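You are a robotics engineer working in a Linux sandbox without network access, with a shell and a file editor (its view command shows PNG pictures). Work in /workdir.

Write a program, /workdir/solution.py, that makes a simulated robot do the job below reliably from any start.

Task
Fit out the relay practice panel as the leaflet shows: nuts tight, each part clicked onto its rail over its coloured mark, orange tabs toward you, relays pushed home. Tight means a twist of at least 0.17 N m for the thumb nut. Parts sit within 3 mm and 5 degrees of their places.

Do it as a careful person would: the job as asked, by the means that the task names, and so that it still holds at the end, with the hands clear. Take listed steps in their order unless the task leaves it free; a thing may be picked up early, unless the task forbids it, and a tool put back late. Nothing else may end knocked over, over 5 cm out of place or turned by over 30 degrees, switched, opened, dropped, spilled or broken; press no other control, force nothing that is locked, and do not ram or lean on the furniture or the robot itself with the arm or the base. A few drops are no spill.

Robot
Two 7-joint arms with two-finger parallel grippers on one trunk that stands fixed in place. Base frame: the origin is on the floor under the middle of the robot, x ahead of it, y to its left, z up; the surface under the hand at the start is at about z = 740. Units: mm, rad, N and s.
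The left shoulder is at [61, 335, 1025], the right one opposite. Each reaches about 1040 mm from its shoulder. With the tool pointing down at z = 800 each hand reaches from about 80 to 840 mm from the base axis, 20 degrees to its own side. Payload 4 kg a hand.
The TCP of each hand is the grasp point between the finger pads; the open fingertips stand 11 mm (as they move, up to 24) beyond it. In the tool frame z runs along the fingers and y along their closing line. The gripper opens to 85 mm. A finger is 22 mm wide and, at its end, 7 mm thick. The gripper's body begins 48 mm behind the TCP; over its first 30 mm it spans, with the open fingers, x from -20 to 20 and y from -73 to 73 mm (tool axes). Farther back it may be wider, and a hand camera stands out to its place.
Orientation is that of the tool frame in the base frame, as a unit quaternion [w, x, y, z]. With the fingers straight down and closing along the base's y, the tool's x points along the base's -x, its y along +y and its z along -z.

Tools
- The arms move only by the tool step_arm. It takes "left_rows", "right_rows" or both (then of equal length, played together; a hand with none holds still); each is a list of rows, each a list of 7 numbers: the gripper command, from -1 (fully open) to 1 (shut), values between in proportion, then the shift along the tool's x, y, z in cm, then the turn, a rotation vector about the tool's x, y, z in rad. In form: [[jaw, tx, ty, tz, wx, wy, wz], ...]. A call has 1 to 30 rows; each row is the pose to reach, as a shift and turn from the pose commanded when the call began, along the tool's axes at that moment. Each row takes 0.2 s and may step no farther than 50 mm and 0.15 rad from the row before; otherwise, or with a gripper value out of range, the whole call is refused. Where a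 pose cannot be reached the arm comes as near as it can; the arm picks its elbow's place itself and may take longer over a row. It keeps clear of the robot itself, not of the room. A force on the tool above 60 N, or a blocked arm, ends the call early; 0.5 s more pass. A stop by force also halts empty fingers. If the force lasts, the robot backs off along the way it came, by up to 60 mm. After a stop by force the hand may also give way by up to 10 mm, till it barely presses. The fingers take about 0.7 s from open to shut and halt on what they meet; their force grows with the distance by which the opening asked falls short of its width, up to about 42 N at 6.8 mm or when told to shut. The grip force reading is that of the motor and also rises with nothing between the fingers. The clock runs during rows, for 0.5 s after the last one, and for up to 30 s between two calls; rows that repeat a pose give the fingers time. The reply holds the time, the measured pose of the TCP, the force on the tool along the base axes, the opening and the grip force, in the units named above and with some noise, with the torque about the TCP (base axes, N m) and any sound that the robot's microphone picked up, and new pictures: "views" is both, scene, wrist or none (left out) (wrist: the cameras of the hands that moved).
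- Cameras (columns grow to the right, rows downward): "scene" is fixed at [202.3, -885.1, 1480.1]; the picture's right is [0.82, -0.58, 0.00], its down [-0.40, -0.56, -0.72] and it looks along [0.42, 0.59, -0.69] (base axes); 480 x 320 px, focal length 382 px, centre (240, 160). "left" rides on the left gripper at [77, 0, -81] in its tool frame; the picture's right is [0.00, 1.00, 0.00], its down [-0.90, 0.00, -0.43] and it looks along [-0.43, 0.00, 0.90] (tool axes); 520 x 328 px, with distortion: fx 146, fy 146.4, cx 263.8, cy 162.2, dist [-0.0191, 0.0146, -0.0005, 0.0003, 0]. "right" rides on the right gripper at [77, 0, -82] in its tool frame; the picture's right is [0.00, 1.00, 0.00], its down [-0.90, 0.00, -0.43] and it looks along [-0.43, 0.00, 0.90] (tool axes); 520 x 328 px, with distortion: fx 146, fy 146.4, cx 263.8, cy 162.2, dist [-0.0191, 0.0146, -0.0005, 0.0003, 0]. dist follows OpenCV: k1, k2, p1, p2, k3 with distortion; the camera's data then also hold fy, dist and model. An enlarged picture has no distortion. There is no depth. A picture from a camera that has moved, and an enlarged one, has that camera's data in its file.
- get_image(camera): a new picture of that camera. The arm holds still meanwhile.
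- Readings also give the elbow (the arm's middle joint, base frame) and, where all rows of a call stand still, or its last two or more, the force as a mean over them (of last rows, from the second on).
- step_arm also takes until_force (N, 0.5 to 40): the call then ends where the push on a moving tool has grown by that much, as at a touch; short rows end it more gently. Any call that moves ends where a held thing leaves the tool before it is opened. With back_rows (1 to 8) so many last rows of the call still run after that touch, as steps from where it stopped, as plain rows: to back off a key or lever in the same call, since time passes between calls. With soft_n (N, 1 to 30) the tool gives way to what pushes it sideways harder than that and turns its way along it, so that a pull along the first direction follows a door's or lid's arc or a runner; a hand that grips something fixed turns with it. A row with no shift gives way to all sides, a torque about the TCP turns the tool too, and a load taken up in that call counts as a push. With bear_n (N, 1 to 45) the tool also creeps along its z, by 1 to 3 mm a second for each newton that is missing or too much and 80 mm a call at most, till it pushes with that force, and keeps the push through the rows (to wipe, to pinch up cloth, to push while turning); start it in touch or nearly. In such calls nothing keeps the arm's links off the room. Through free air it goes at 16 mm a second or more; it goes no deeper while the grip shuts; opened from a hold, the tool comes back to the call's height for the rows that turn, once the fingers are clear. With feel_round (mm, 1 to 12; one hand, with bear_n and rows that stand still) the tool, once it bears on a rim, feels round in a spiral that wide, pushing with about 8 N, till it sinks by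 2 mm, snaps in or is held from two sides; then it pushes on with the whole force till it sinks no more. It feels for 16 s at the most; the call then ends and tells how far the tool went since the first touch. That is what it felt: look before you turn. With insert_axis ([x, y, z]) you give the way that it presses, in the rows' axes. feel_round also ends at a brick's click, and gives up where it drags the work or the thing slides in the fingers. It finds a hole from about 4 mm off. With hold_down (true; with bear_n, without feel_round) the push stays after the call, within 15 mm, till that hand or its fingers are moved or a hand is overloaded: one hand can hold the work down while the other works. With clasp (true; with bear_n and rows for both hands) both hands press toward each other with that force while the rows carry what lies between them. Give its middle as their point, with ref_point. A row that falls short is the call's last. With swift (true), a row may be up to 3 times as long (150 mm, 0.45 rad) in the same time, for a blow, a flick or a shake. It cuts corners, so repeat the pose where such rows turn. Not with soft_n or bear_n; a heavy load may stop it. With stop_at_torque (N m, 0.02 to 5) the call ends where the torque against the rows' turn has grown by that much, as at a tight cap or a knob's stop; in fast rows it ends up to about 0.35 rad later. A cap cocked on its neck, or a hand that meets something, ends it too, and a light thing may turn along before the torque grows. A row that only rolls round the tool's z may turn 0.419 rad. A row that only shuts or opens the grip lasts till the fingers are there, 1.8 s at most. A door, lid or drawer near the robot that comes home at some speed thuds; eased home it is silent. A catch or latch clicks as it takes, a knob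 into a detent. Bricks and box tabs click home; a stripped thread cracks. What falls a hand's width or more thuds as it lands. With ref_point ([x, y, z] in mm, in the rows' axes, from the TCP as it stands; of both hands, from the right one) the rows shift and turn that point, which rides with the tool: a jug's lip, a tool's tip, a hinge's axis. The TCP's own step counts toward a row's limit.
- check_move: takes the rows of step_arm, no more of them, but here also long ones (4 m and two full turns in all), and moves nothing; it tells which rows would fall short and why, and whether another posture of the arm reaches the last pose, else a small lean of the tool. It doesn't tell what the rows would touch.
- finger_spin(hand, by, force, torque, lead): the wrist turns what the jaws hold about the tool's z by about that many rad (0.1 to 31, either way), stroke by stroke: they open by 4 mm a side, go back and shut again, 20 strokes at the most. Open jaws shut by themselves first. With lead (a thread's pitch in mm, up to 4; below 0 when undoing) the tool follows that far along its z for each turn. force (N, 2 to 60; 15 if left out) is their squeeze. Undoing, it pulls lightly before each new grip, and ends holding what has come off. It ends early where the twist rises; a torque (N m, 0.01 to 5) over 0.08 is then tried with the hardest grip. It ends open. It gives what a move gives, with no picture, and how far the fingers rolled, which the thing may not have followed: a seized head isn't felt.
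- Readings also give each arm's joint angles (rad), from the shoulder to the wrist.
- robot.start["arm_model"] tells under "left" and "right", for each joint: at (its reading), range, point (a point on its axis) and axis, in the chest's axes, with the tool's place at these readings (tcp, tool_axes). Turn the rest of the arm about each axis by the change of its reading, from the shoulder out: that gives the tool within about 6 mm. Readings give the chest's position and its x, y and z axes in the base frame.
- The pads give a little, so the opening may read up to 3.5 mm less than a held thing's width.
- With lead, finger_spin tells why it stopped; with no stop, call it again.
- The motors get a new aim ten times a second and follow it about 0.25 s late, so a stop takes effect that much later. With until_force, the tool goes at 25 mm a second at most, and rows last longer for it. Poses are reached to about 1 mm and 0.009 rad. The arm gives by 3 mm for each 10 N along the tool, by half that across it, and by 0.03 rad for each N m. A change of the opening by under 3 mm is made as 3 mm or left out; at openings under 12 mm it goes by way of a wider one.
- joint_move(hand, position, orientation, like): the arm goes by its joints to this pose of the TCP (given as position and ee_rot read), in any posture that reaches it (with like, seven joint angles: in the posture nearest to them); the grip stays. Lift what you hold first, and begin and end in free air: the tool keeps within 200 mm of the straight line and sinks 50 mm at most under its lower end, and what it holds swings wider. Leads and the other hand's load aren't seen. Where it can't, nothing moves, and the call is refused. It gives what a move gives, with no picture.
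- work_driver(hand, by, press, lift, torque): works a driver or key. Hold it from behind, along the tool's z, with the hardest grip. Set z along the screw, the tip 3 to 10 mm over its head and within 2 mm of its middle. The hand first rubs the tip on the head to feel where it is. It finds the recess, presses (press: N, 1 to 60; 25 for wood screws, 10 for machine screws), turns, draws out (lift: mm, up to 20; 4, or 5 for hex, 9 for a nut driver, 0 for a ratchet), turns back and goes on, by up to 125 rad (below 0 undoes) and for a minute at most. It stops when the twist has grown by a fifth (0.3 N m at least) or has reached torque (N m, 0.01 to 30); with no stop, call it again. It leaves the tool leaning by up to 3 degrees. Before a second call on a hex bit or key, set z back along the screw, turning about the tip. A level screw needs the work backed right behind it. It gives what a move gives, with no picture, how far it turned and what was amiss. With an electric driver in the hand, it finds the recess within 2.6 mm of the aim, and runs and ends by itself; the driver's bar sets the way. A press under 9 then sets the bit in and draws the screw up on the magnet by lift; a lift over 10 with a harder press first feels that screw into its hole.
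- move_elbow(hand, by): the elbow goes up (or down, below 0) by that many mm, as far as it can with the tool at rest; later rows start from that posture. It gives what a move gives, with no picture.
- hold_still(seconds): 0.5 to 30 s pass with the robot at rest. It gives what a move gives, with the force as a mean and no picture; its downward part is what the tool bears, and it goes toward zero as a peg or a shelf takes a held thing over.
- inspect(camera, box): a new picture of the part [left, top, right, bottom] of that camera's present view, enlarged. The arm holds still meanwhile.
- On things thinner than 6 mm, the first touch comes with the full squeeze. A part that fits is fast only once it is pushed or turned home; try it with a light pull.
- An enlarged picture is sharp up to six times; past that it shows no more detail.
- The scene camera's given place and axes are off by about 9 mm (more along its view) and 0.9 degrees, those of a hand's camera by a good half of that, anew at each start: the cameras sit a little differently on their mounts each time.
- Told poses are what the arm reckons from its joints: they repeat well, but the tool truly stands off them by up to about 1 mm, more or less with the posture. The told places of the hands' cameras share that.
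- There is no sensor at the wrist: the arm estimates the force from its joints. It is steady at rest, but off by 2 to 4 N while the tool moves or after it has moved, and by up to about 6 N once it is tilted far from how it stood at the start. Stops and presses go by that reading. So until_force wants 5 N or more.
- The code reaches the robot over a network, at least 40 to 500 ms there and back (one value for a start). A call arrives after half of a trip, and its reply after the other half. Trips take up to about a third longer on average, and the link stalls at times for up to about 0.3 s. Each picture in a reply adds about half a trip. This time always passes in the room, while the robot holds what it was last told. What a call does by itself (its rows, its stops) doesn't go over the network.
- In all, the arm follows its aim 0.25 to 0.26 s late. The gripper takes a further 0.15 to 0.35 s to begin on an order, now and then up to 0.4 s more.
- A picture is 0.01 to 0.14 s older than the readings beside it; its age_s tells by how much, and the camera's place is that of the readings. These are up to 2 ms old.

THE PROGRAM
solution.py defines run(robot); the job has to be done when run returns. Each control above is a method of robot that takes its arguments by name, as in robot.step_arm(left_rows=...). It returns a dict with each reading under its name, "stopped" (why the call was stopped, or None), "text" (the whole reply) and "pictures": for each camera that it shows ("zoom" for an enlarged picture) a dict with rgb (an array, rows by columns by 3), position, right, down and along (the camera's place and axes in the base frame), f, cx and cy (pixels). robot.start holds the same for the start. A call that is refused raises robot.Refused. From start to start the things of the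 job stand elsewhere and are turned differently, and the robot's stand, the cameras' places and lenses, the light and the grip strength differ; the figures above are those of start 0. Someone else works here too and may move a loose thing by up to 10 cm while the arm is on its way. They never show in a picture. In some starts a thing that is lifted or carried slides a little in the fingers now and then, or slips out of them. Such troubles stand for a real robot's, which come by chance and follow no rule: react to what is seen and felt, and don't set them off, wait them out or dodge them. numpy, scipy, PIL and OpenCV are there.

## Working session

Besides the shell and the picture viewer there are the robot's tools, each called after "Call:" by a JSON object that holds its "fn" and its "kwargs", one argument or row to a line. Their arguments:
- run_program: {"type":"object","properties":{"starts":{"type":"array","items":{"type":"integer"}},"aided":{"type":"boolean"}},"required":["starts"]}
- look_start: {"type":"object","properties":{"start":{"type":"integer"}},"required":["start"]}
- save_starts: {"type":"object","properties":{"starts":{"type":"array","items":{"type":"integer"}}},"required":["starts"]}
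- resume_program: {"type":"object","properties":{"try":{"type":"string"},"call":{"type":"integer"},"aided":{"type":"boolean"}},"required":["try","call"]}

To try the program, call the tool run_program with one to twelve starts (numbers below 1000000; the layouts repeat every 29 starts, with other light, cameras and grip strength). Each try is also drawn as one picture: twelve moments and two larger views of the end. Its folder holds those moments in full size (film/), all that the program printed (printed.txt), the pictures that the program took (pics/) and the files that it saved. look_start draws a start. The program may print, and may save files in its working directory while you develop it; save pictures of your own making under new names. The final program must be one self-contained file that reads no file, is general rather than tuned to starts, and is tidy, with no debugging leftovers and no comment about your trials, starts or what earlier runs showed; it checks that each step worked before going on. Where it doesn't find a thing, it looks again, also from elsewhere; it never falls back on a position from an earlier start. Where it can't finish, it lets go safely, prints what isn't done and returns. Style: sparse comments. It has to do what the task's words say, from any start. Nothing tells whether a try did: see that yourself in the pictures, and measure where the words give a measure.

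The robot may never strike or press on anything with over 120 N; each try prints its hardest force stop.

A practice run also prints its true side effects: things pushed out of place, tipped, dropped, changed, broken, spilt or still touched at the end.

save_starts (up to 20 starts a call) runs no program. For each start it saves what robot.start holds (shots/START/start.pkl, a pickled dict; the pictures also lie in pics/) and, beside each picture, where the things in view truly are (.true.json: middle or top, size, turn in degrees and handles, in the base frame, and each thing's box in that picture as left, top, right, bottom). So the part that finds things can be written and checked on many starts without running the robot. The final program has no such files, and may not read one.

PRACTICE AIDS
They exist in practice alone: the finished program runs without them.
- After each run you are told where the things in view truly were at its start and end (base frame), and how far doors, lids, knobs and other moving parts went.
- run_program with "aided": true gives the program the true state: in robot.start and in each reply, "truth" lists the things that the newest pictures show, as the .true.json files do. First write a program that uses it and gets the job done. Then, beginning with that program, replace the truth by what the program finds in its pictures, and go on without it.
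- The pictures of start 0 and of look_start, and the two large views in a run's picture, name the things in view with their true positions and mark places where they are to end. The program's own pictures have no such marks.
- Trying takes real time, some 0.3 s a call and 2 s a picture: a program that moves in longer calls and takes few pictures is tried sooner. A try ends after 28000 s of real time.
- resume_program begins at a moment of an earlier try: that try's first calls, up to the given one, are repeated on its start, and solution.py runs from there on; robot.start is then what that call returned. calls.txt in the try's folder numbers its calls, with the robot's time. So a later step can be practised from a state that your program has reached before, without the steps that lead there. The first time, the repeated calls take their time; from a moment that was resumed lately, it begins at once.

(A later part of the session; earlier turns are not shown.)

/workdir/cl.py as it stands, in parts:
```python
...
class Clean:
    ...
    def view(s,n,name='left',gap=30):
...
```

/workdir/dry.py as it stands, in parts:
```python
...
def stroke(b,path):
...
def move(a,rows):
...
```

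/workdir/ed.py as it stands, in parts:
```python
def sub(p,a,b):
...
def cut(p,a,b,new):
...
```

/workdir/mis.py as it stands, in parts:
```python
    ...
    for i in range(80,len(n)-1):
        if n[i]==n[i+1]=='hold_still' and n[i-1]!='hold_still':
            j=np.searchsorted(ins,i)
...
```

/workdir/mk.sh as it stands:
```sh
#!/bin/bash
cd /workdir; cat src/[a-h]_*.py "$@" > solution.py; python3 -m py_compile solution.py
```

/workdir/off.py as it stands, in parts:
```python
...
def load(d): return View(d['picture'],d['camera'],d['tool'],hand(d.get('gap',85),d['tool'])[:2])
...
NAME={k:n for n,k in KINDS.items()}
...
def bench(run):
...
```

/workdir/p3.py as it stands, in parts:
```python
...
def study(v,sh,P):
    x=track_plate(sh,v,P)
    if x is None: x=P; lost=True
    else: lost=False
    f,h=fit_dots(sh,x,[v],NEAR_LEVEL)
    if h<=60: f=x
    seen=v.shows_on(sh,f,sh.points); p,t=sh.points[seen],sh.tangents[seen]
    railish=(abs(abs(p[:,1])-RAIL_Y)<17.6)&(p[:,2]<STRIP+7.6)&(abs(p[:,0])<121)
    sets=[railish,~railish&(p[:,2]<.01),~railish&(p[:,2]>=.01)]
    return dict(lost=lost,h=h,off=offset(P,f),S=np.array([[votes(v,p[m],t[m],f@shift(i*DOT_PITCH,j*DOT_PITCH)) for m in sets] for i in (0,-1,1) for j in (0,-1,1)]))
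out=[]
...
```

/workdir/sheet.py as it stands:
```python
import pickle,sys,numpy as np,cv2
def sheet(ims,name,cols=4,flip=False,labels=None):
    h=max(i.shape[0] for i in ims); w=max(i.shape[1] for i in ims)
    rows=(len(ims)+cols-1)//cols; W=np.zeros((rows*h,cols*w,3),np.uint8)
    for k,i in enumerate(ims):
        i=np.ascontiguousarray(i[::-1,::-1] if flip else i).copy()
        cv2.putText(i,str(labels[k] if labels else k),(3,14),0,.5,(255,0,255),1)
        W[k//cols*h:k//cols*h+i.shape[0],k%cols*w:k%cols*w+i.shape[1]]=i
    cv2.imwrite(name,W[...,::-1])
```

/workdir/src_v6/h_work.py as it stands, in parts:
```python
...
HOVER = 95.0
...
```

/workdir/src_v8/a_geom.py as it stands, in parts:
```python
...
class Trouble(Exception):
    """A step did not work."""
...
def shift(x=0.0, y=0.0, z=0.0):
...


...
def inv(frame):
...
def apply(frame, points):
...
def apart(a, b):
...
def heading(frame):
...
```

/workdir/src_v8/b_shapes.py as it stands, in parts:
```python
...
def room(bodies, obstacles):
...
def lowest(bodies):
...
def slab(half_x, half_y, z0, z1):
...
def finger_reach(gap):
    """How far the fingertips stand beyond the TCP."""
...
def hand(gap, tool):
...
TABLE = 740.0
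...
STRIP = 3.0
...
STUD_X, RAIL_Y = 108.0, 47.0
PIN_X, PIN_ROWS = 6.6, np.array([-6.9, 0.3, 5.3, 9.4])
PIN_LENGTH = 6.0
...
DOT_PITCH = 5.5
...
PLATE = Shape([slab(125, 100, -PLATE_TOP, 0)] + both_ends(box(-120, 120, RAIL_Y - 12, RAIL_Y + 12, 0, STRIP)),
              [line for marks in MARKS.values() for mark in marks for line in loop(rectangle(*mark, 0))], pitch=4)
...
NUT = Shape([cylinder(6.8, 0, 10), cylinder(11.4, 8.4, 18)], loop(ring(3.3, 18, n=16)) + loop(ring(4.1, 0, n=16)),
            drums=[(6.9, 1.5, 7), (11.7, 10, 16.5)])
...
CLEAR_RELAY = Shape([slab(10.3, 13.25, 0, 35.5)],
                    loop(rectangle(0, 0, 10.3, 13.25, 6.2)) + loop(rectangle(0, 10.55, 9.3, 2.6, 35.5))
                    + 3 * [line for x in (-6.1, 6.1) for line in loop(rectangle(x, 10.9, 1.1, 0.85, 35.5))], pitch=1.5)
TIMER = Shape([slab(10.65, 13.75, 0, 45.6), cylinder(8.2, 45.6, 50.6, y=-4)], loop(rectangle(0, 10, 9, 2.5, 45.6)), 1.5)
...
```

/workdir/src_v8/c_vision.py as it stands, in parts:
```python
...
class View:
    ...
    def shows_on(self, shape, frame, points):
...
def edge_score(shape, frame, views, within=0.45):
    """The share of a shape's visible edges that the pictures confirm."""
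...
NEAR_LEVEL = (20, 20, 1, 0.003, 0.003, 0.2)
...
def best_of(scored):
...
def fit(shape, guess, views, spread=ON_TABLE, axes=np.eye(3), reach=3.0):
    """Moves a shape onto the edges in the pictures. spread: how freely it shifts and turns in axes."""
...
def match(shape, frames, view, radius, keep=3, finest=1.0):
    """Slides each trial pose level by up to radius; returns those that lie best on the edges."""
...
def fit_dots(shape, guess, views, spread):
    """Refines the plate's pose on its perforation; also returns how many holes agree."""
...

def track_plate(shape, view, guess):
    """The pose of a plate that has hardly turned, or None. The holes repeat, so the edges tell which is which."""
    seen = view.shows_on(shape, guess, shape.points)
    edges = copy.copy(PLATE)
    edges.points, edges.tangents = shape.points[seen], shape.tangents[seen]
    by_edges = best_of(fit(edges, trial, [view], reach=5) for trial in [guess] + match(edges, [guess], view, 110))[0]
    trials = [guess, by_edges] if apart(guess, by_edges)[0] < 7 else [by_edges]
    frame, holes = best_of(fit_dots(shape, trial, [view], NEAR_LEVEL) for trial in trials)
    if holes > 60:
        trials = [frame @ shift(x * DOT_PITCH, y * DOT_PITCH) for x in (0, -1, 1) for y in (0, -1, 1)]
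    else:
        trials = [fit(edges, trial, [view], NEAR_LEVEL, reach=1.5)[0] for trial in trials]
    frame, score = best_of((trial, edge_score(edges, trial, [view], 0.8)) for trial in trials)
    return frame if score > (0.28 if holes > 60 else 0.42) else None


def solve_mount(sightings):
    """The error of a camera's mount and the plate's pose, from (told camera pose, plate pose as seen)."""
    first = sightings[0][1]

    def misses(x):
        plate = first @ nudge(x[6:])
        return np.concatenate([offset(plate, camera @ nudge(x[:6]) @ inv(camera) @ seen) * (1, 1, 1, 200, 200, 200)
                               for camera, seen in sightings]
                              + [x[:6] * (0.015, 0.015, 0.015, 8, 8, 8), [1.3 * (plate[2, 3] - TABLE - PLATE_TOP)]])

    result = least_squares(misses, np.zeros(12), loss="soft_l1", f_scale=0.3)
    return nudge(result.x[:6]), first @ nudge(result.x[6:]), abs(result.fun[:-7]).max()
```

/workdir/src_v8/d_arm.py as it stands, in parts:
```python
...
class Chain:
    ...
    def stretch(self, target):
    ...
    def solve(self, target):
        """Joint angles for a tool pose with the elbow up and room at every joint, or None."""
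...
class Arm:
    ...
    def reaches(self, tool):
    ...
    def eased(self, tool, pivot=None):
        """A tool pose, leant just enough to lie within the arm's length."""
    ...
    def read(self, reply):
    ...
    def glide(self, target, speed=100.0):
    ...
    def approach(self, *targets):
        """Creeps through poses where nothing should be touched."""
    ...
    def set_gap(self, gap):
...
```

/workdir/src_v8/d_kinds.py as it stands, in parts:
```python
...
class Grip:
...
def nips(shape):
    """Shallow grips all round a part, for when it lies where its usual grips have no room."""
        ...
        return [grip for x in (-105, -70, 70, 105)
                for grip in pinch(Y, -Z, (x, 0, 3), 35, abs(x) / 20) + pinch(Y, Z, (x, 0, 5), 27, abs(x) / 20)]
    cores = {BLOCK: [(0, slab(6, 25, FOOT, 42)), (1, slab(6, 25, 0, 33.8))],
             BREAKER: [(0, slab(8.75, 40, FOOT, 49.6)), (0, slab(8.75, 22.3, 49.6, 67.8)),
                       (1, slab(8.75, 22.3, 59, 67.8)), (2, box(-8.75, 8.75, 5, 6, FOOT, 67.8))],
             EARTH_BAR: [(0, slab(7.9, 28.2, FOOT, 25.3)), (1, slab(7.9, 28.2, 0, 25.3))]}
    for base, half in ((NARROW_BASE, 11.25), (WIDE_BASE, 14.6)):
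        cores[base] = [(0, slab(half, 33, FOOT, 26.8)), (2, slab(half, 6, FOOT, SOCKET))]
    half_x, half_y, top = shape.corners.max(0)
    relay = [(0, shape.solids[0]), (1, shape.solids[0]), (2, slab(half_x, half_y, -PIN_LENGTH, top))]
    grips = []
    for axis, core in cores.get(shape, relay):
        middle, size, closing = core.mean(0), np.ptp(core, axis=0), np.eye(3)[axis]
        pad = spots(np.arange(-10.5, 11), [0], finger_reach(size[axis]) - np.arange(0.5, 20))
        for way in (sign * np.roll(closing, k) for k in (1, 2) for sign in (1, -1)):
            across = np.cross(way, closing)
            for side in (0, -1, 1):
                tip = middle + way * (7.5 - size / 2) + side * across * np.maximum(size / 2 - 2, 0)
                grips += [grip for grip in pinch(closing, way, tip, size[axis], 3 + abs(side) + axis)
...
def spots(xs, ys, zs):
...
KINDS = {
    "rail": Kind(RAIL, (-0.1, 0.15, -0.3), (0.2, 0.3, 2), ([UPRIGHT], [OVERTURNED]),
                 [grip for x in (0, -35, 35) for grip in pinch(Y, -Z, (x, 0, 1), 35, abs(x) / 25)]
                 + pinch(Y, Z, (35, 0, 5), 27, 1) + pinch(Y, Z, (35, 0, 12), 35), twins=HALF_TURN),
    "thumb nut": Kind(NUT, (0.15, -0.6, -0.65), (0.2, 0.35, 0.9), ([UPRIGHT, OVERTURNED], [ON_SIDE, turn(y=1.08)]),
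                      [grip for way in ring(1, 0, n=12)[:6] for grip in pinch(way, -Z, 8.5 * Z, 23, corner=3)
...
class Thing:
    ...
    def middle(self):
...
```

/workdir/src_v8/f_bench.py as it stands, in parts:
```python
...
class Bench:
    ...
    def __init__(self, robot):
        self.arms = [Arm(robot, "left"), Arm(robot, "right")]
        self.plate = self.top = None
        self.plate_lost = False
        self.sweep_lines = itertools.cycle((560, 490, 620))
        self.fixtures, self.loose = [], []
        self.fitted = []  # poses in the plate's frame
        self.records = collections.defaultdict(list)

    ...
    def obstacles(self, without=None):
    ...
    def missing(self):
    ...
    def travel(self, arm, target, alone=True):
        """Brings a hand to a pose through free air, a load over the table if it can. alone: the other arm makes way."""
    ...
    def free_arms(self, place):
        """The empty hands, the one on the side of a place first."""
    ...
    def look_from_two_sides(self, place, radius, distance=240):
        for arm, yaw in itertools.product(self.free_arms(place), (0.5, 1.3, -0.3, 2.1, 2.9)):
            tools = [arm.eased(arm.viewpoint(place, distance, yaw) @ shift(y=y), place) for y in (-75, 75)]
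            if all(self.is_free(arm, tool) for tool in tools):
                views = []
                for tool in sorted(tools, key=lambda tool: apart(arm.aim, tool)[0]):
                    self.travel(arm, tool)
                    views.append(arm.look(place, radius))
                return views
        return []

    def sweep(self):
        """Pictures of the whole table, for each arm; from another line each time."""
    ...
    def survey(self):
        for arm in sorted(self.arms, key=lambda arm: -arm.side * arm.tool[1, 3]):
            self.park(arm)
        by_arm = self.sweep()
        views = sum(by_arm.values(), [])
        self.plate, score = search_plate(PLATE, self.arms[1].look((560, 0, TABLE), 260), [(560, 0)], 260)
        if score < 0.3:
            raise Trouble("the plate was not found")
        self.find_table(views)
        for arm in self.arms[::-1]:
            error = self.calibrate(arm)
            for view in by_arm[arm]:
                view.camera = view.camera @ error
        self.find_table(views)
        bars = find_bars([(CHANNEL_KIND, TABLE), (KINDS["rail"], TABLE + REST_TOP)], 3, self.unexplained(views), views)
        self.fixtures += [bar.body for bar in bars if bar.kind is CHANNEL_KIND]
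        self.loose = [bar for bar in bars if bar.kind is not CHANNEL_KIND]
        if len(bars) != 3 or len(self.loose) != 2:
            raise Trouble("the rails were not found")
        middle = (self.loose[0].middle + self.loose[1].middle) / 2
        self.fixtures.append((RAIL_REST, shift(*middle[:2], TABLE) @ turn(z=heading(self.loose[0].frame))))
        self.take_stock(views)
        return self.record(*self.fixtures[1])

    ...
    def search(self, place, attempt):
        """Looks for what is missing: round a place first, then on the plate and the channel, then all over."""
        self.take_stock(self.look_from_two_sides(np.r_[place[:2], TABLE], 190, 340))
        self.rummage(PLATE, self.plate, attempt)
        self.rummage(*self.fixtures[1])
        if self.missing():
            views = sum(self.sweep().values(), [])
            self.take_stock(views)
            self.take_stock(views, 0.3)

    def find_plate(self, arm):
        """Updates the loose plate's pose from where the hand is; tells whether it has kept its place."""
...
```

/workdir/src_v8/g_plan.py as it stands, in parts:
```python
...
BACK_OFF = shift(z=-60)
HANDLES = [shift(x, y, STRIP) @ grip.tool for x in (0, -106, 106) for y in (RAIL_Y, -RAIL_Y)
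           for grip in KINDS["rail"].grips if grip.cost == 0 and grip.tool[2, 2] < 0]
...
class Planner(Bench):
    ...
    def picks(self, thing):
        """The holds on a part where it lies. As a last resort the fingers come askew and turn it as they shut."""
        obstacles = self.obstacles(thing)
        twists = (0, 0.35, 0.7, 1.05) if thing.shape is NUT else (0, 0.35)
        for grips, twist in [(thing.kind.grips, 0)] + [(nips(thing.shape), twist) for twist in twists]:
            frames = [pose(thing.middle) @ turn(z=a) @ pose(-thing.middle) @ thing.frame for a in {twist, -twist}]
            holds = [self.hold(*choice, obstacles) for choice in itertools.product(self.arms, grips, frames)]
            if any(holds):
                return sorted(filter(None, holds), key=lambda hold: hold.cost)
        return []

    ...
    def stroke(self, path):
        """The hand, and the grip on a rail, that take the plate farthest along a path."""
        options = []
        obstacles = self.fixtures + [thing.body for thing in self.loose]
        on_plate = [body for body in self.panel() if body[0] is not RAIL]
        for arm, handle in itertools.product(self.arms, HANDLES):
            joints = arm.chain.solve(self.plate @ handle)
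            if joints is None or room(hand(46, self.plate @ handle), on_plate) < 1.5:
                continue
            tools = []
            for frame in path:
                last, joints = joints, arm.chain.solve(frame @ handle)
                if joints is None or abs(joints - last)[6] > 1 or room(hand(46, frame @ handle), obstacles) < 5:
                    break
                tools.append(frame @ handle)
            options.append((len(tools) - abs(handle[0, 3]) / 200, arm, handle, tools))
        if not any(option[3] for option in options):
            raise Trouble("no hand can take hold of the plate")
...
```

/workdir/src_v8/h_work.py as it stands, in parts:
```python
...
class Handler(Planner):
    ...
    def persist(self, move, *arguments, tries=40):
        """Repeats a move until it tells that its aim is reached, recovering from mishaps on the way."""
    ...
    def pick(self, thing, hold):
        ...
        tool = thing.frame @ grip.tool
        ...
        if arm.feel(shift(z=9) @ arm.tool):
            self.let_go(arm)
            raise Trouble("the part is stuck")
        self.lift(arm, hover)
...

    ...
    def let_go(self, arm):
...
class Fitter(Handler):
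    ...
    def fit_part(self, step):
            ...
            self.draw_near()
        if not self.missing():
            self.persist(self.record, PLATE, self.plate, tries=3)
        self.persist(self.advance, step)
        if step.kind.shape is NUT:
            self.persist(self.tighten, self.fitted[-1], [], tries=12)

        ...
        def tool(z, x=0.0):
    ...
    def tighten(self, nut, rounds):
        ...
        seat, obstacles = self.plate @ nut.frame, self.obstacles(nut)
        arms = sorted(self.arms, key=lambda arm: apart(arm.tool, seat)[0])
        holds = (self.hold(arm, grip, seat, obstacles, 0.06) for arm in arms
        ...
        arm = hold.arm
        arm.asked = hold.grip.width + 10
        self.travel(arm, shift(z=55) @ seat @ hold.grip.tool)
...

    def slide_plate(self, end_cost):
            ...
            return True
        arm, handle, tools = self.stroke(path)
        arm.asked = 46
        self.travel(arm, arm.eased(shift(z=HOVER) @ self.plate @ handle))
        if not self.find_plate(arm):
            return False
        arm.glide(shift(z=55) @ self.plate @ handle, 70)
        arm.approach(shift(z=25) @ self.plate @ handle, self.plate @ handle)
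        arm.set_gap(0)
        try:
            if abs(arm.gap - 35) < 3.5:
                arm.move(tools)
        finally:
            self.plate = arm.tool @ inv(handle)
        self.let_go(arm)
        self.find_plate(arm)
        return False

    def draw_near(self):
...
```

View /workdir/v/a.png

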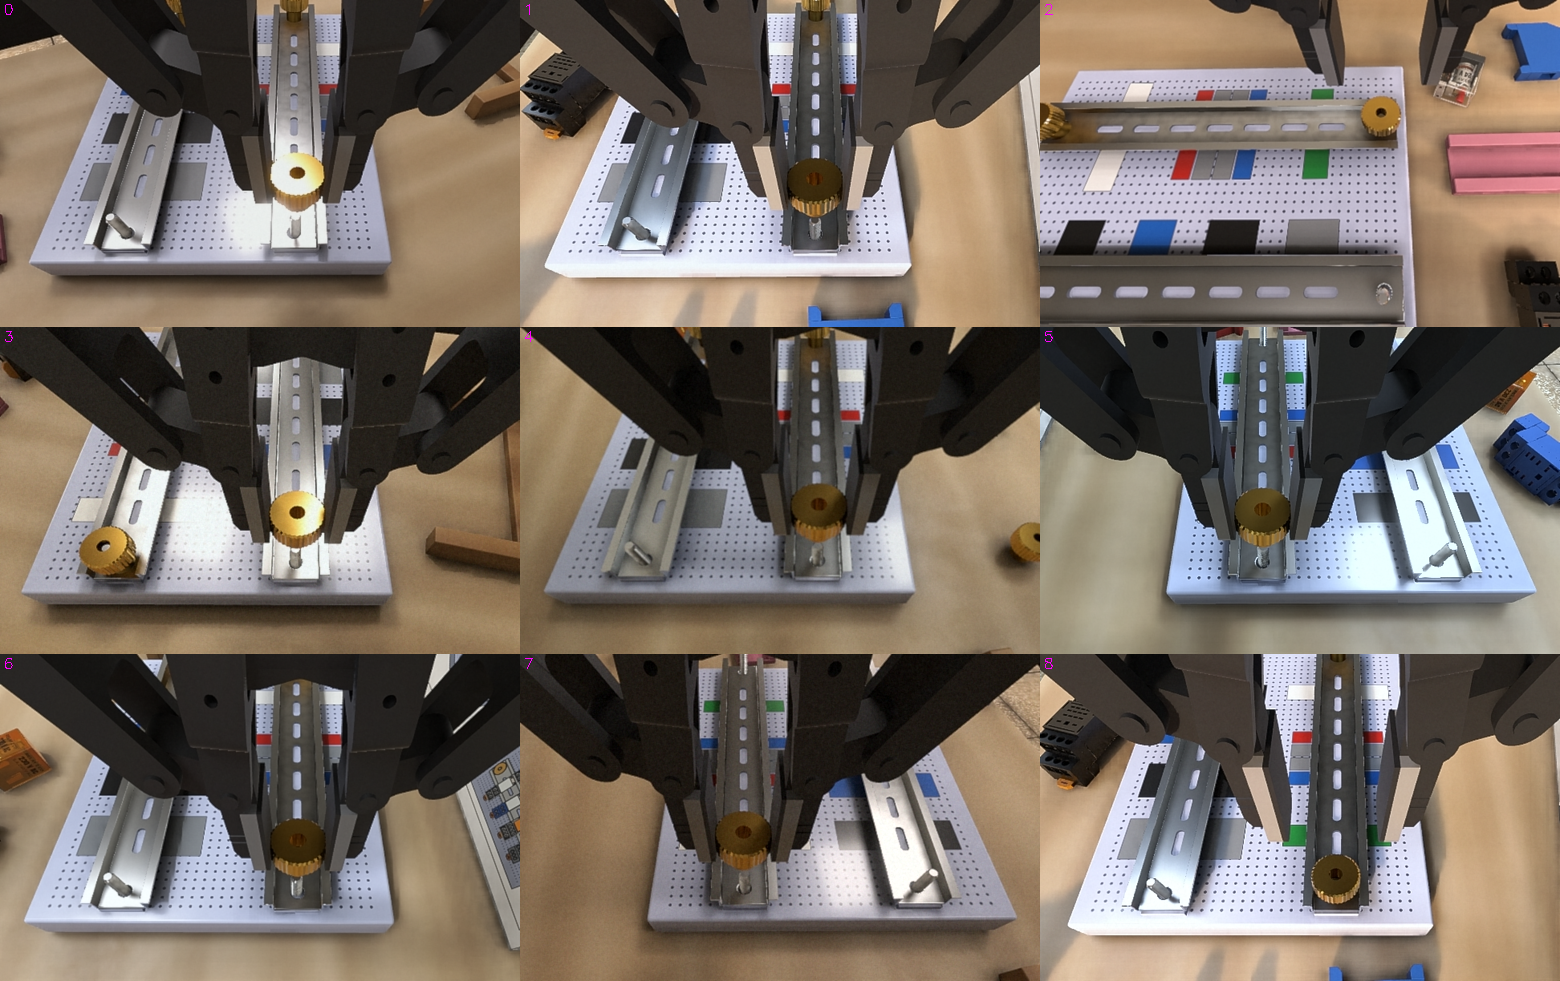

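```bash
cd /workdir && export OMP_NUM_THREADS=1 && sed -i 's/return dict(lost=lost,h=h,/return dict(lost=lost,h=h,N=[fit_dots(sh,f@shift(i*DOT_PITCH,j*DOT_PITCH),[v],NEAR_LEVEL)[1] for i in (0,-1,1) for j in (0,-1,1)],/' p3.py && (python3 p3.py 0 & python3 p3.py 1; wait) >/dev/null; cat > p5.py <<'E'
import pickle,numpy as np
np.set_printoptions(precision=2,suppress=True,linewidth=200)
O=pickle.load(open('v/alias0.pkl','rb'))+pickle.load(open('v/alias1.pkl','rb'))
O=[o for o in O if not o['lost'] and o['h']>60]
S=np.array([o['S'] for o in O]); N=np.array([o['N'] for o in O],float); N/=N.max(1,keepdims=True)
def sc(w): w=np.array(w); return (S[...,0]@w)/np.maximum(S[...,1]@w,25)
ref=(sc((0,1,1))+sc((0,1,0))).argmax(1)
print('holes',np.percentile([o['h'] for o in O],(0,1,5,50)))
for name,s in (('dots',N.copy()),('all+dots',sc((1,1,1))+N-1),('all+2dots',sc((1,1,1))+2*N-2),('norail+dots',sc((0,1,1))+N-1),('norail+2dots',sc((0,1,1))+2*N-2)):
    t=s[np.arange(len(s)),ref]; s[np.arange(len(s)),ref]=-9; m=t-s.max(1)
    print(name,'margin',np.percentile(m,(0,.3,1,5,50)),'S90',m[-6:],[O[i]['f'][5:-10]+' k%d'%O[i]['k'] for i in m.argsort()[:2]])
E
python3 p5.py
```

```text
holes [121.  155.5 194.5 324. ]
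dots margin [-0.03  0.    0.    0.    0.03] S90 [0.01 0.05 0.01 0.01 0.01 0.01] ['027_start53/pics/408 k4', '027_start55/pics/433 k0']
all+dots margin [-0.08  0.08  0.1   0.14  0.24] S90 [0.1  0.12 0.1  0.05 0.04 0.03] ['027_start53/pics/408 k4', ' k3']
all+2dots margin [-0.11  0.1   0.11  0.14  0.26] S90 [0.11 0.18 0.11 0.1  0.1  0.1 ] ['027_start53/pics/408 k4', '028_start31/pics/228 k1']
norail+dots margin [0.01 0.14 0.18 0.27 0.4 ] S90 [0.14 0.19 0.19 0.17 0.18 0.17] ['027_start53/pics/408 k4', '028_start67/pics/513 k3']
norail+2dots margin [-0.02  0.17  0.22  0.29  0.44] S90 [0.2  0.25 0.24 0.23 0.24 0.23] ['027_start53/pics/408 k4', '028_start67/pics/513 k3']
```

```bash
cd /workdir && export OMP_NUM_THREADS=1 && cat ed.py && python3 - <<'E'
import re
p='src/c_vision.py'; s=open(p).read()
a=s.index('def track_plate'); b=s.index('def solve_mount')
s=s[:a]+'''def track_plate(shape, view, guess):
    """The pose of a plate that has hardly turned, or None."""
    def edges_where(keep):
        some = copy.copy(PLATE)
        some.points, some.tangents = shape.points[keep], shape.tangents[keep]
        return some

    seen = view.shows_on(shape, guess, shape.points)
    edges = edges_where(seen)
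    by_edges = best_of(fit(edges, trial, [view], reach=5) for trial in [guess] + match(edges, [guess], view, 110))[0]
    trials = [guess, by_edges] if apart(guess, by_edges)[0] < 7 else [by_edges]
    frame, holes = best_of(fit_dots(shape, trial, [view], NEAR_LEVEL) for trial in trials)
    if holes > 60:
        # The holes repeat, and so do the rails' edges: the other edges and the outer holes tell which hole is which.
        telling = edges_where(seen & (abs(abs(shape.points) - RAIL_Y * Y) > (121, 18, 11)).any(1))
        fits = (fit_dots(shape, frame @ shift(x * DOT_PITCH, y * DOT_PITCH), [view], NEAR_LEVEL)
                for x in (0, -1, 1) for y in (0, -1, 1))
        trials = [best_of((trial, edge_score(telling, trial, [view], 0.8) + n / holes) for trial, n in fits)[0]]
    else:
        trials = [fit(edges, trial, [view], NEAR_LEVEL, reach=1.5)[0] for trial in trials]
    frame, score = best_of((trial, edge_score(edges, trial, [view], 0.8)) for trial in trials)
    return frame if score > (0.28 if holes > 60 else 0.42) else None


'''+s[b:]
open(p,'w').write(s)
p='src/h_work.py'; s=open(p).read()
old=s[s.index("        arms = sorted(self.arms, key=lambda arm: apart(arm.tool, seat)[0])"):s.index("        arm.asked = hold.grip.width + 10")]
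new='''
        def effort(choice):
            arm, grip = choice
            return np.dot(apart(arm.tool, seat @ grip.tool), (0.01, 1)) + 2 * self.setbacks[choice]

        choices = sorted(itertools.product(self.arms, nut.kind.grips), key=effort)
        hold = next(filter(None, (self.hold(*choice, seat, obstacles, 0.06) for choice in choices)), None)
        if not hold:
            raise Trouble("the nut is out of reach")
        arm, self.chosen = hold.arm, [(hold.arm, hold.grip)]
'''
s=s.replace(old,new); open(p,'w').write(s)
E
grep -n -B1 -A22 "pick clear relay \[ 922" runs/02*/log.txt | cut -d/ -f2- | cut -c1-170 | head -40
cat > p6.py <<'E'
from off import *
for r in ('037_start136','028_start78','024_start49'):
    b=bench(r); t=max((t for t in b.loose if NAME[t.kind]=='clear relay'),key=lambda t:t.middle[0]); b.loose=[x for x in b.loose if 'relay' in NAME[x.kind] or NAME[x.kind]=='timer']
    print(r,t.middle,t.frame[:3,2],b.fixtures[0][1][:3,3],heading(b.fixtures[0][1]))
    for h in b.picks(t)[:8]: print('  ',round(h.cost,2),h.grip in t.kind.grips,h.grip.tool[:3,1],h.grip.tool[:3,2],apply(h.grip.tool,(0,0,finger_reach(h.grip.width))),round(h.room,1),'twist',round(apart(h.frame,t.frame)[1],2),round(h.arm.chain.stretch(h.frame@h.grip.tool)))
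    g=[g for g in t.kind.grips if abs(g.tool[2,1])>.9 and (t.frame@g.tool)[2,2]<-.5]; a=b.arms[1]
    for x in g:
        T=t.frame@x.tool
        if a.chain.stretch(T)<740: print('   plain',x.tool[:3,2],round(a.chain.stretch(T)),round(a.chain.stretch(shift(z=55)@T)),a.reaches(T),round(lowest(hand(x.width,T))-TABLE,1),round(room(hand(x.width+9,T),b.obstacles(t)),1),round(room(hand(x.width+20,shift(z=40)@T),b.fixtures[:1]),1),a.reaches(a.eased(shift(z=HOVER)@T)))
E
python3 p6.py
```

```text
def sub(p,a,b):
    p='/workdir/src/'+p+'.py'; s=open(p).read(); assert s.count(a)==1,(p,a,s.count(a)); open(p,'w').write(s.replace(a,b))
def cut(p,a,b,new):
    p='/workdir/src/'+p+'.py'; s=open(p).read(); i=s.index(a); j=s.index(b,i) if b else len(s); open(p,'w').write(s[:i]+new+s[j:])
028_start78/log.txt-316-1033  2131 ===== clear relay real 2402 cpu 112
028_start78/log.txt:317:1035  2134 pick clear relay [ 922.2 -356.3  750.3] right y[0 0 1] z[-0.7  0.7  0. ] w42 cost 14.78 room 13.23
028_start78/log.txt-318-1045  2158   take [ 0.3  0.2  0.7  0.4 -0.   0.1] gap 42.10 F [3.  1.9 5.3]
028_start78/log.txt-319-1048  2162   held [-3.9  0.1  6.1 -0.   5.3  0. ] 0.59
028_start78/log.txt-320-1048  2162   SHIFTED False
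028_start78/log.txt-321-1048  2162 hand_over [ 573.8 -231.1  843.5] y[1 0 0] z[ 0.  -0.2 -1. ] w21 6.16
028_start78/log.txt-322-1050  2165   held [-0. -0. -0. -0.  0.  0.] 0.53
028_start78/log.txt-323-1052  2170   held [ 0.  0.  0. -0.  0.  0.] 0.54
028_start78/log.txt-324-1057  2176   take [-0.3  0.3  0.3  0.2 -0.  -0.2] gap 21.60 F [-1.1  0.  -1.1]
028_start78/log.txt-325-1060  2179   held [ -4.2   0.1   5.8   0.  -10.2  -0. ] 0.63
028_start78/log.txt-326-1061  2179   SHIFTED False
028_start78/log.txt-327-1061  2179 hand_over [ 566.3 -237.7  930.6] y[0 1 0] z[0. 0. 1.] w26 8.28
028_start78/log.txt-328-1065  2193   held [ 0.5 -0.  -0.  -0.   0.   0. ] 0.67
028_start78/log.txt-329-1068  2202   held [-0.  0.  0. -0. -0.  0.] 0.68
028_start78/log.txt-330-1073  2208   take [-0.4  0.1  0.4 -0.   0.1 -0. ] gap 28.30 F [ 2.4 -2.5  1.5]
028_start78/log.txt-331-1076  2211   held [ 0.4  0.2 -0.  -0.  -0.  -0. ] 0.58
028_start78/log.txt-332-1077  2211 hand_over [ 568.6 -237.2  933.5] y[0 1 0] z[-0.5  0.  -0.9] w26 5.28
028_start78/log.txt-333-1082  2226   held [ 0.1 -0.  -0.   0.   0.  -0. ] 0.69
028_start78/log.txt-334-1085  2234   held [ 0.2 -0.  -0.   0.   0.  -0. ] 0.68
028_start78/log.txt-335-1090  2240   take [-0.6 -0.2  0.2 -0.3 -0.2 -0.2] gap 28.80 F [ 3.5 -0.1 -1.4]
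028_start78/log.txt-336-1093  2243   held [ 0.1  0.1 -0.   0.  -0.  -0. ] 0.70
028_start78/log.txt-337-1094  2243 seat left y[0 1 0] z[-0.5  0.  -0.9] w26
028_start78/log.txt-338-1099  2256   held [ 0.3  0.  -0.   0.   0.  -0. ] 0.77
028_start78/log.txt-339-1103  2260   held [ 0. -0. -0.  0.  0. -0.] 0.76
037_start136 [ 922.77 -356.27  750.3 ] [0.06 1.   0.  ] [832.8  -73.06 740.  ] -0.2003974530612396
   8.0 False [0. 0. 1.] [-0.73  0.68  0.  ] [10.3  -1.4  14.75] 7.8 twist 0.35 654
   8.0 False [ 0.  0. -1.] [-0.73  0.68  0.  ] [10.3  -1.4  14.75] 7.8 twist 0.35 653
   8.0 False [0. 0. 1.] [-0.68  0.73  0.  ] [  1.4  -13.25  14.75] 14.4 twist 0.35 629
   8.0 False [ 0.  0. -1.] [-0.68  0.73 -0.  ] [  1.4  -13.25  14.75] 14.4 twist 0.35 629
   9.59 False [0. 0. 1.] [-0.73  0.68  0.  ] [10.3   9.85 14.75] 4.5 twist 0.35 664
   9.74 False [ 0.  0. -1.] [-0.73  0.68  0.  ] [10.3   9.85 14.75] 4.2 twist 0.35 664
   plain [-0.88  0.48  0.  ] 706 709 True 3.4 -0.2 -9.6 True
   plain [-0.73  0.68  0.  ] 638 637 True 3.4 -4.3 -9.4 True
   plain [-0.88  0.48  0.  ] 706 709 True 3.4 -0.2 -9.6 True
   plain [-0.73  0.68  0.  ] 638 637 True 3.4 -4.3 -9.4 True
028_start78 [ 922.21 -356.34  750.3 ] [0.07 1.   0.  ] [832.41 -73.04 740.  ] -0.20438237066165515
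   8.0 False [0. 0. 1.] [-0.73  0.68  0.  ] [10.3  -1.4  14.75] 7.2 twist 0.35 652
   8.0 False [ 0.  0. -1.] [-0.73  0.68  0.  ] [10.3  -1.4  14.75] 7.2 twist 0.35 652
   8.0 False [0. 0. 1.] [-0.68  0.73  0.  ] [  1.4  -13.25  14.75] 13.2 twist 0.35 628
   8.0 False [ 0.  0. -1.] [-0.68  0.73 -0.  ] [  1.4  -13.25  14.75] 13.2 twist 0.35 627
   9.87 False [ 0.  0. -1.] [-0.73  0.68  0.  ] [10.3   9.85 14.75] 3.8 twist 0.35 662
   10.01 False [0. 0. 1.] [-0.73  0.68  0.  ] [10.3   9.85 14.75] 3.5 twist 0.35 663
   plain [-0.88  0.48  0.  ] 706 709 True 3.4 0.9 -10.4 True
   plain [-0.73  0.68  0.  ] 638 638 True 3.4 -4.9 -10.2 True
   plain [-0.88  0.48  0.  ] 706 709 True 3.4 1.1 -10.4 True
   plain [-0.73  0.68  0.  ] 638 637 True 3.4 -4.9 -10.2 True
024_start49 [ 922.36 -357.8   750.3 ] [ 0.07  1.   -0.  ] [833.12 -75.11 740.  ] -0.2002132744306715
   8.0 False [0. 0. 1.] [-0.73  0.68  0.  ] [10.3  -1.4  14.75] 6.6 twist 0.35 654
   8.0 False [ 0.  0. -1.] [-0.73  0.68  0.  ] [10.3  -1.4  14.75] 6.6 twist 0.35 653
   8.0 False [0. 0. 1.] [-0.68  0.73  0.  ] [  1.4  -13.25  14.75] 13.4 twist 0.35 629
   8.0 False [ 0.  0. -1.] [-0.68  0.73 -0.  ] [  1.4  -13.25  14.75] 13.4 twist 0.35 629
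   10.07 False [0. 0. 1.] [-0.73  0.68  0.  ] [10.3   9.85 14.75] 3.3 twist 0.35 664
   10.08 False [ 0.  0. -1.] [-0.73  0.68  0.  ] [10.3   9.85 14.75] 3.3 twist 0.35 664
   plain [-0.88  0.48  0.  ] 707 711 True 3.4 -0.4 -10.8 True
   plain [-0.73  0.68  0.  ] 639 639 True 3.3 -5.9 -10.7 True
   plain [-0.88  0.48  0.  ] 707 710 True 3.4 -0.2 -10.8 True
   plain [-0.73  0.68  0.  ] 639 639 True 3.3 -5.9 -10.7 True
```

```bash
cd /workdir && export OMP_NUM_THREADS=1 && python3 - <<'E'
from ed import *
sub('g_plan','''        twists = (0, 0.35, 0.7, 1.05) if thing.shape is NUT else (0, 0.35)
        for grips, twist in [(thing.kind.grips, 0)] + [(nips(thing.shape), twist) for twist in twists]:
''','''        twists = (0, 0.35, 0.7, 1.05) if thing.shape is NUT else (0, 0.18, 0.35)
        for twist, grips in itertools.product(twists, (thing.kind.grips, nips(thing.shape))):
''')
sub('d_kinds','''    half_x, half_y, top = shape.corners.max(0)
    relay = [(0, shape.solids[0]), (1, shape.solids[0]), (2, slab(half_x, half_y, -PIN_LENGTH, top))]
''','''    end_to_end = slab(3, 3, -PIN_LENGTH, shape.corners[:, 2].max())  # slim, so that a pad covers several pins
    relay = [(0, shape.solids[0]), (1, shape.solids[0]), (2, end_to_end)]
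''')
sub('h_work','''        if not self.missing():
            self.persist(self.record, PLATE, self.plate, tries=3)
''','''        if not self.missing():
            with contextlib.suppress(Trouble):
                self.persist(self.record, PLATE, self.plate, tries=3)
''')
sub('f_bench','''        self.sweep_lines = itertools.cycle((560, 490, 620))
''','''        self.sweep_lines = itertools.cycle((560, 490, 620))
        self.yaws = collections.deque((0.5, -0.3, 1.3))  # rotated to look from another side after a vain search
''')
sub('f_bench',"itertools.product(self.free_arms(place), (0.5, 1.3, -0.3, 2.1, 2.9))","itertools.product(self.free_arms(place), (*self.yaws, 2.1, 2.9))")
sub('f_bench',"collections.deque((0.5, -0.3, 1.3))","collections.deque((0.5, 1.3, -0.3))")
sub('f_bench','''        if self.missing():
            views = sum(self.sweep().values(), [])
''','''        if self.missing():
            self.yaws.rotate(-1)
            views = sum(self.sweep().values(), [])
''')
sub('f_bench','''                return
        raise Trouble("the plate was not found")''','''                return
        self.yaws.rotate(-1)
        raise Trouble("the plate was not found")''')
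sub('g_plan','''HANDLES = [shift(x, y, STRIP) @ grip.tool for x in''','''HANDLES = [Grip(shift(x, y, STRIP) @ grip.tool, grip.width, abs(x) / 200)
           for x in''')
cut('g_plan','''        for arm, handle in itertools.product(self.arms, HANDLES):''','''        if not any(option[3]''','''        for arm, handle in itertools.product(self.arms, HANDLES):
            joints = arm.chain.solve(self.plate @ handle.tool)
            if joints is None or room(hand(46, self.plate @ handle.tool), on_plate) < 1.5:
                continue
            tools = []
            for tool in (frame @ handle.tool for frame in path):
                last, joints = joints, arm.chain.solve(tool)
                if joints is None or abs(joints - last)[6] > 1 or room(hand(46, tool), obstacles) < 5:
                    break
                tools.append(tool)
            options.append(((len(tools) - handle.cost) / (1 + self.setbacks[arm, handle]), arm, handle, tools))
''')
cut('h_work','''        arm, handle, tools = self.stroke(path)''','''        self.let_go(arm)
        self.find_plate(arm)''','''        arm, handle, tools = self.stroke(path)
        self.chosen = [(arm, handle)]
        arm.asked = 46
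        self.travel(arm, arm.eased(shift(z=HOVER) @ self.plate @ handle.tool))
        if not self.find_plate(arm):
            return False
        tool = self.plate @ handle.tool
        arm.glide(shift(z=55) @ tool, 70)
        arm.approach(shift(z=25) @ tool, tool)
        arm.set_gap(0)
        if abs(arm.gap - handle.width) > 3.5:
            raise Trouble("the fingers did not shut on the rail as they should")
        try:
            arm.move(tools)
        finally:
            self.plate = arm.tool @ inv(handle.tool)
''')
E
./mk.sh && python3 p6.py | grep -v plain | head -8; python3 - <<'E'
from off import *
for sh in (CLEAR_RELAY,TIMER):
    g=[x for x in nips(sh) if abs(x.tool[2,1])>.9]
    pins=spots((-PIN_X,PIN_X),PIN_ROWS,[0]); c=[]
    for x in g+[None]+[x for x in KINDS['timer'].grips if abs(x.tool[2,1])>.9]:
        if x is None: c.append('|'); continue
        p=apply(inv(x.tool),pins); c.append(int(((abs(p[:,0])<10.5)&(p[:,2]<finger_reach(x.width)-.5)).sum()))
    print(len(g),collections.Counter(c[:len(g)]),collections.Counter(c[len(g)+1:]))
E
python3 dry.py runs/037_start136 runs/037_start90; sed -i 's/if n\[i\]==n\[i+1\]==/if not d.endswith("036_start90") and n[i]==n[i+1]==/' mis.py; python3 mis.py 036
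```

```text
037_start136 [ 922.77 -356.27  750.3 ] [0.06 1.   0.  ] [832.8  -73.06 740.  ] -0.2003974530612396
   9.0 True [0. 0. 1.] [-0.73  0.68  0.  ] [ 0.5  -1.4  14.75] 9.1 twist 0.35 654
   9.0 True [ 0.  0. -1.] [-0.73  0.68  0.  ] [ 0.5  -1.4  14.75] 8.7 twist 0.35 654
   10.7 True [ 0.  0. -1.] [-0.88  0.48  0.  ] [-1.73  0.4  14.75] 1.6 twist 0.35 717
   10.71 True [0. 0. 1.] [-0.88  0.48  0.  ] [-1.73  0.4  14.75] 1.6 twist 0.35 717
028_start78 [ 922.21 -356.34  750.3 ] [0.07 1.   0.  ] [832.41 -73.04 740.  ] -0.20438237066165515
   9.0 True [0. 0. 1.] [-0.73  0.68  0.  ] [ 0.5  -1.4  14.75] 8.0 twist 0.35 653
   9.0 True [ 0.  0. -1.] [-0.73  0.68  0.  ] [ 0.5  -1.4  14.75] 8.3 twist 0.35 652
88 Counter({4: 46, 3: 20, 6: 14, 5: 8}) Counter({4: 12, 3: 12, 2: 4})
88 Counter({4: 46, 3: 20, 6: 14, 5: 8}) Counter({4: 12, 3: 12, 2: 4})
start136 46s 3414 rows ra:l1 ra:l5 [slide 9/9 room 20] thnu:l4 thnu:l7 thnu:l2 cibr:l5 eaba:l3 rebl:r6 grbl:r4 grbl:r5 blbl:r6 nablba:l4 blba:r9 wiblba:r6 grba:r4 clre:r6 clre:r21 ASIDE clre:r6 amre:r5 ti:r5 [slide 42/42 room 6]
start90 35s 3284 rows ra:l1 thnu:l2 cibr:l0 eaba:l3 rebl:r4 grbl:r4 grbl:r6 blbl:r4 nablba:r3 blba:r3 wiblba:l0 grba:r2 clre:r3 amre:l3 ti:r4 [slide 5/5 room 30]
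runs/036_start124 837 891 s s s i i s i s j s s i s i | h h s s i s s i s i s i s s
runs/036_start136 320 357 s s i i s s i s i i s s s s | h h s s s s s s s s s s j s
runs/036_start136 1051 1110 i i s i s j s s i s i s s s | h h s s s s i s i s s i s i
runs/036_start87 396 442 i i s s s f s s s i s i s i | h h s s i s i s i s i s i s
runs/036_start87 993 1047 i s i s j s i s i s s s s s | h h s s s i s i s i s i s i
runs/036_start91 757 810 s s i i s s s s s s i i s s | h h s s j s i s i s s i s i
runs/036_start92 165 190 s i s s i s i s s s s s i s | h h s s s i s i s i s i s i
runs/036_start92 260 294 s s i s i s i s s s s s i s | h h s s s i s i s i s i s i
runs/036_start92 355 394 s s s i s s i i s s i i s s | h h s s i s i s i s i s s i
runs/036_start92 527 572 s s s i s s i s i s s s s s | h h s s s s i s i s i s i s
runs/036_start93 338 378 i s s s f s s s i s s i s i | h h s s s i s i s i s i s s
runs/036_start94 528 578 s s s s s i i s i s s i s i | h h s s s i s i s i s i s i
```

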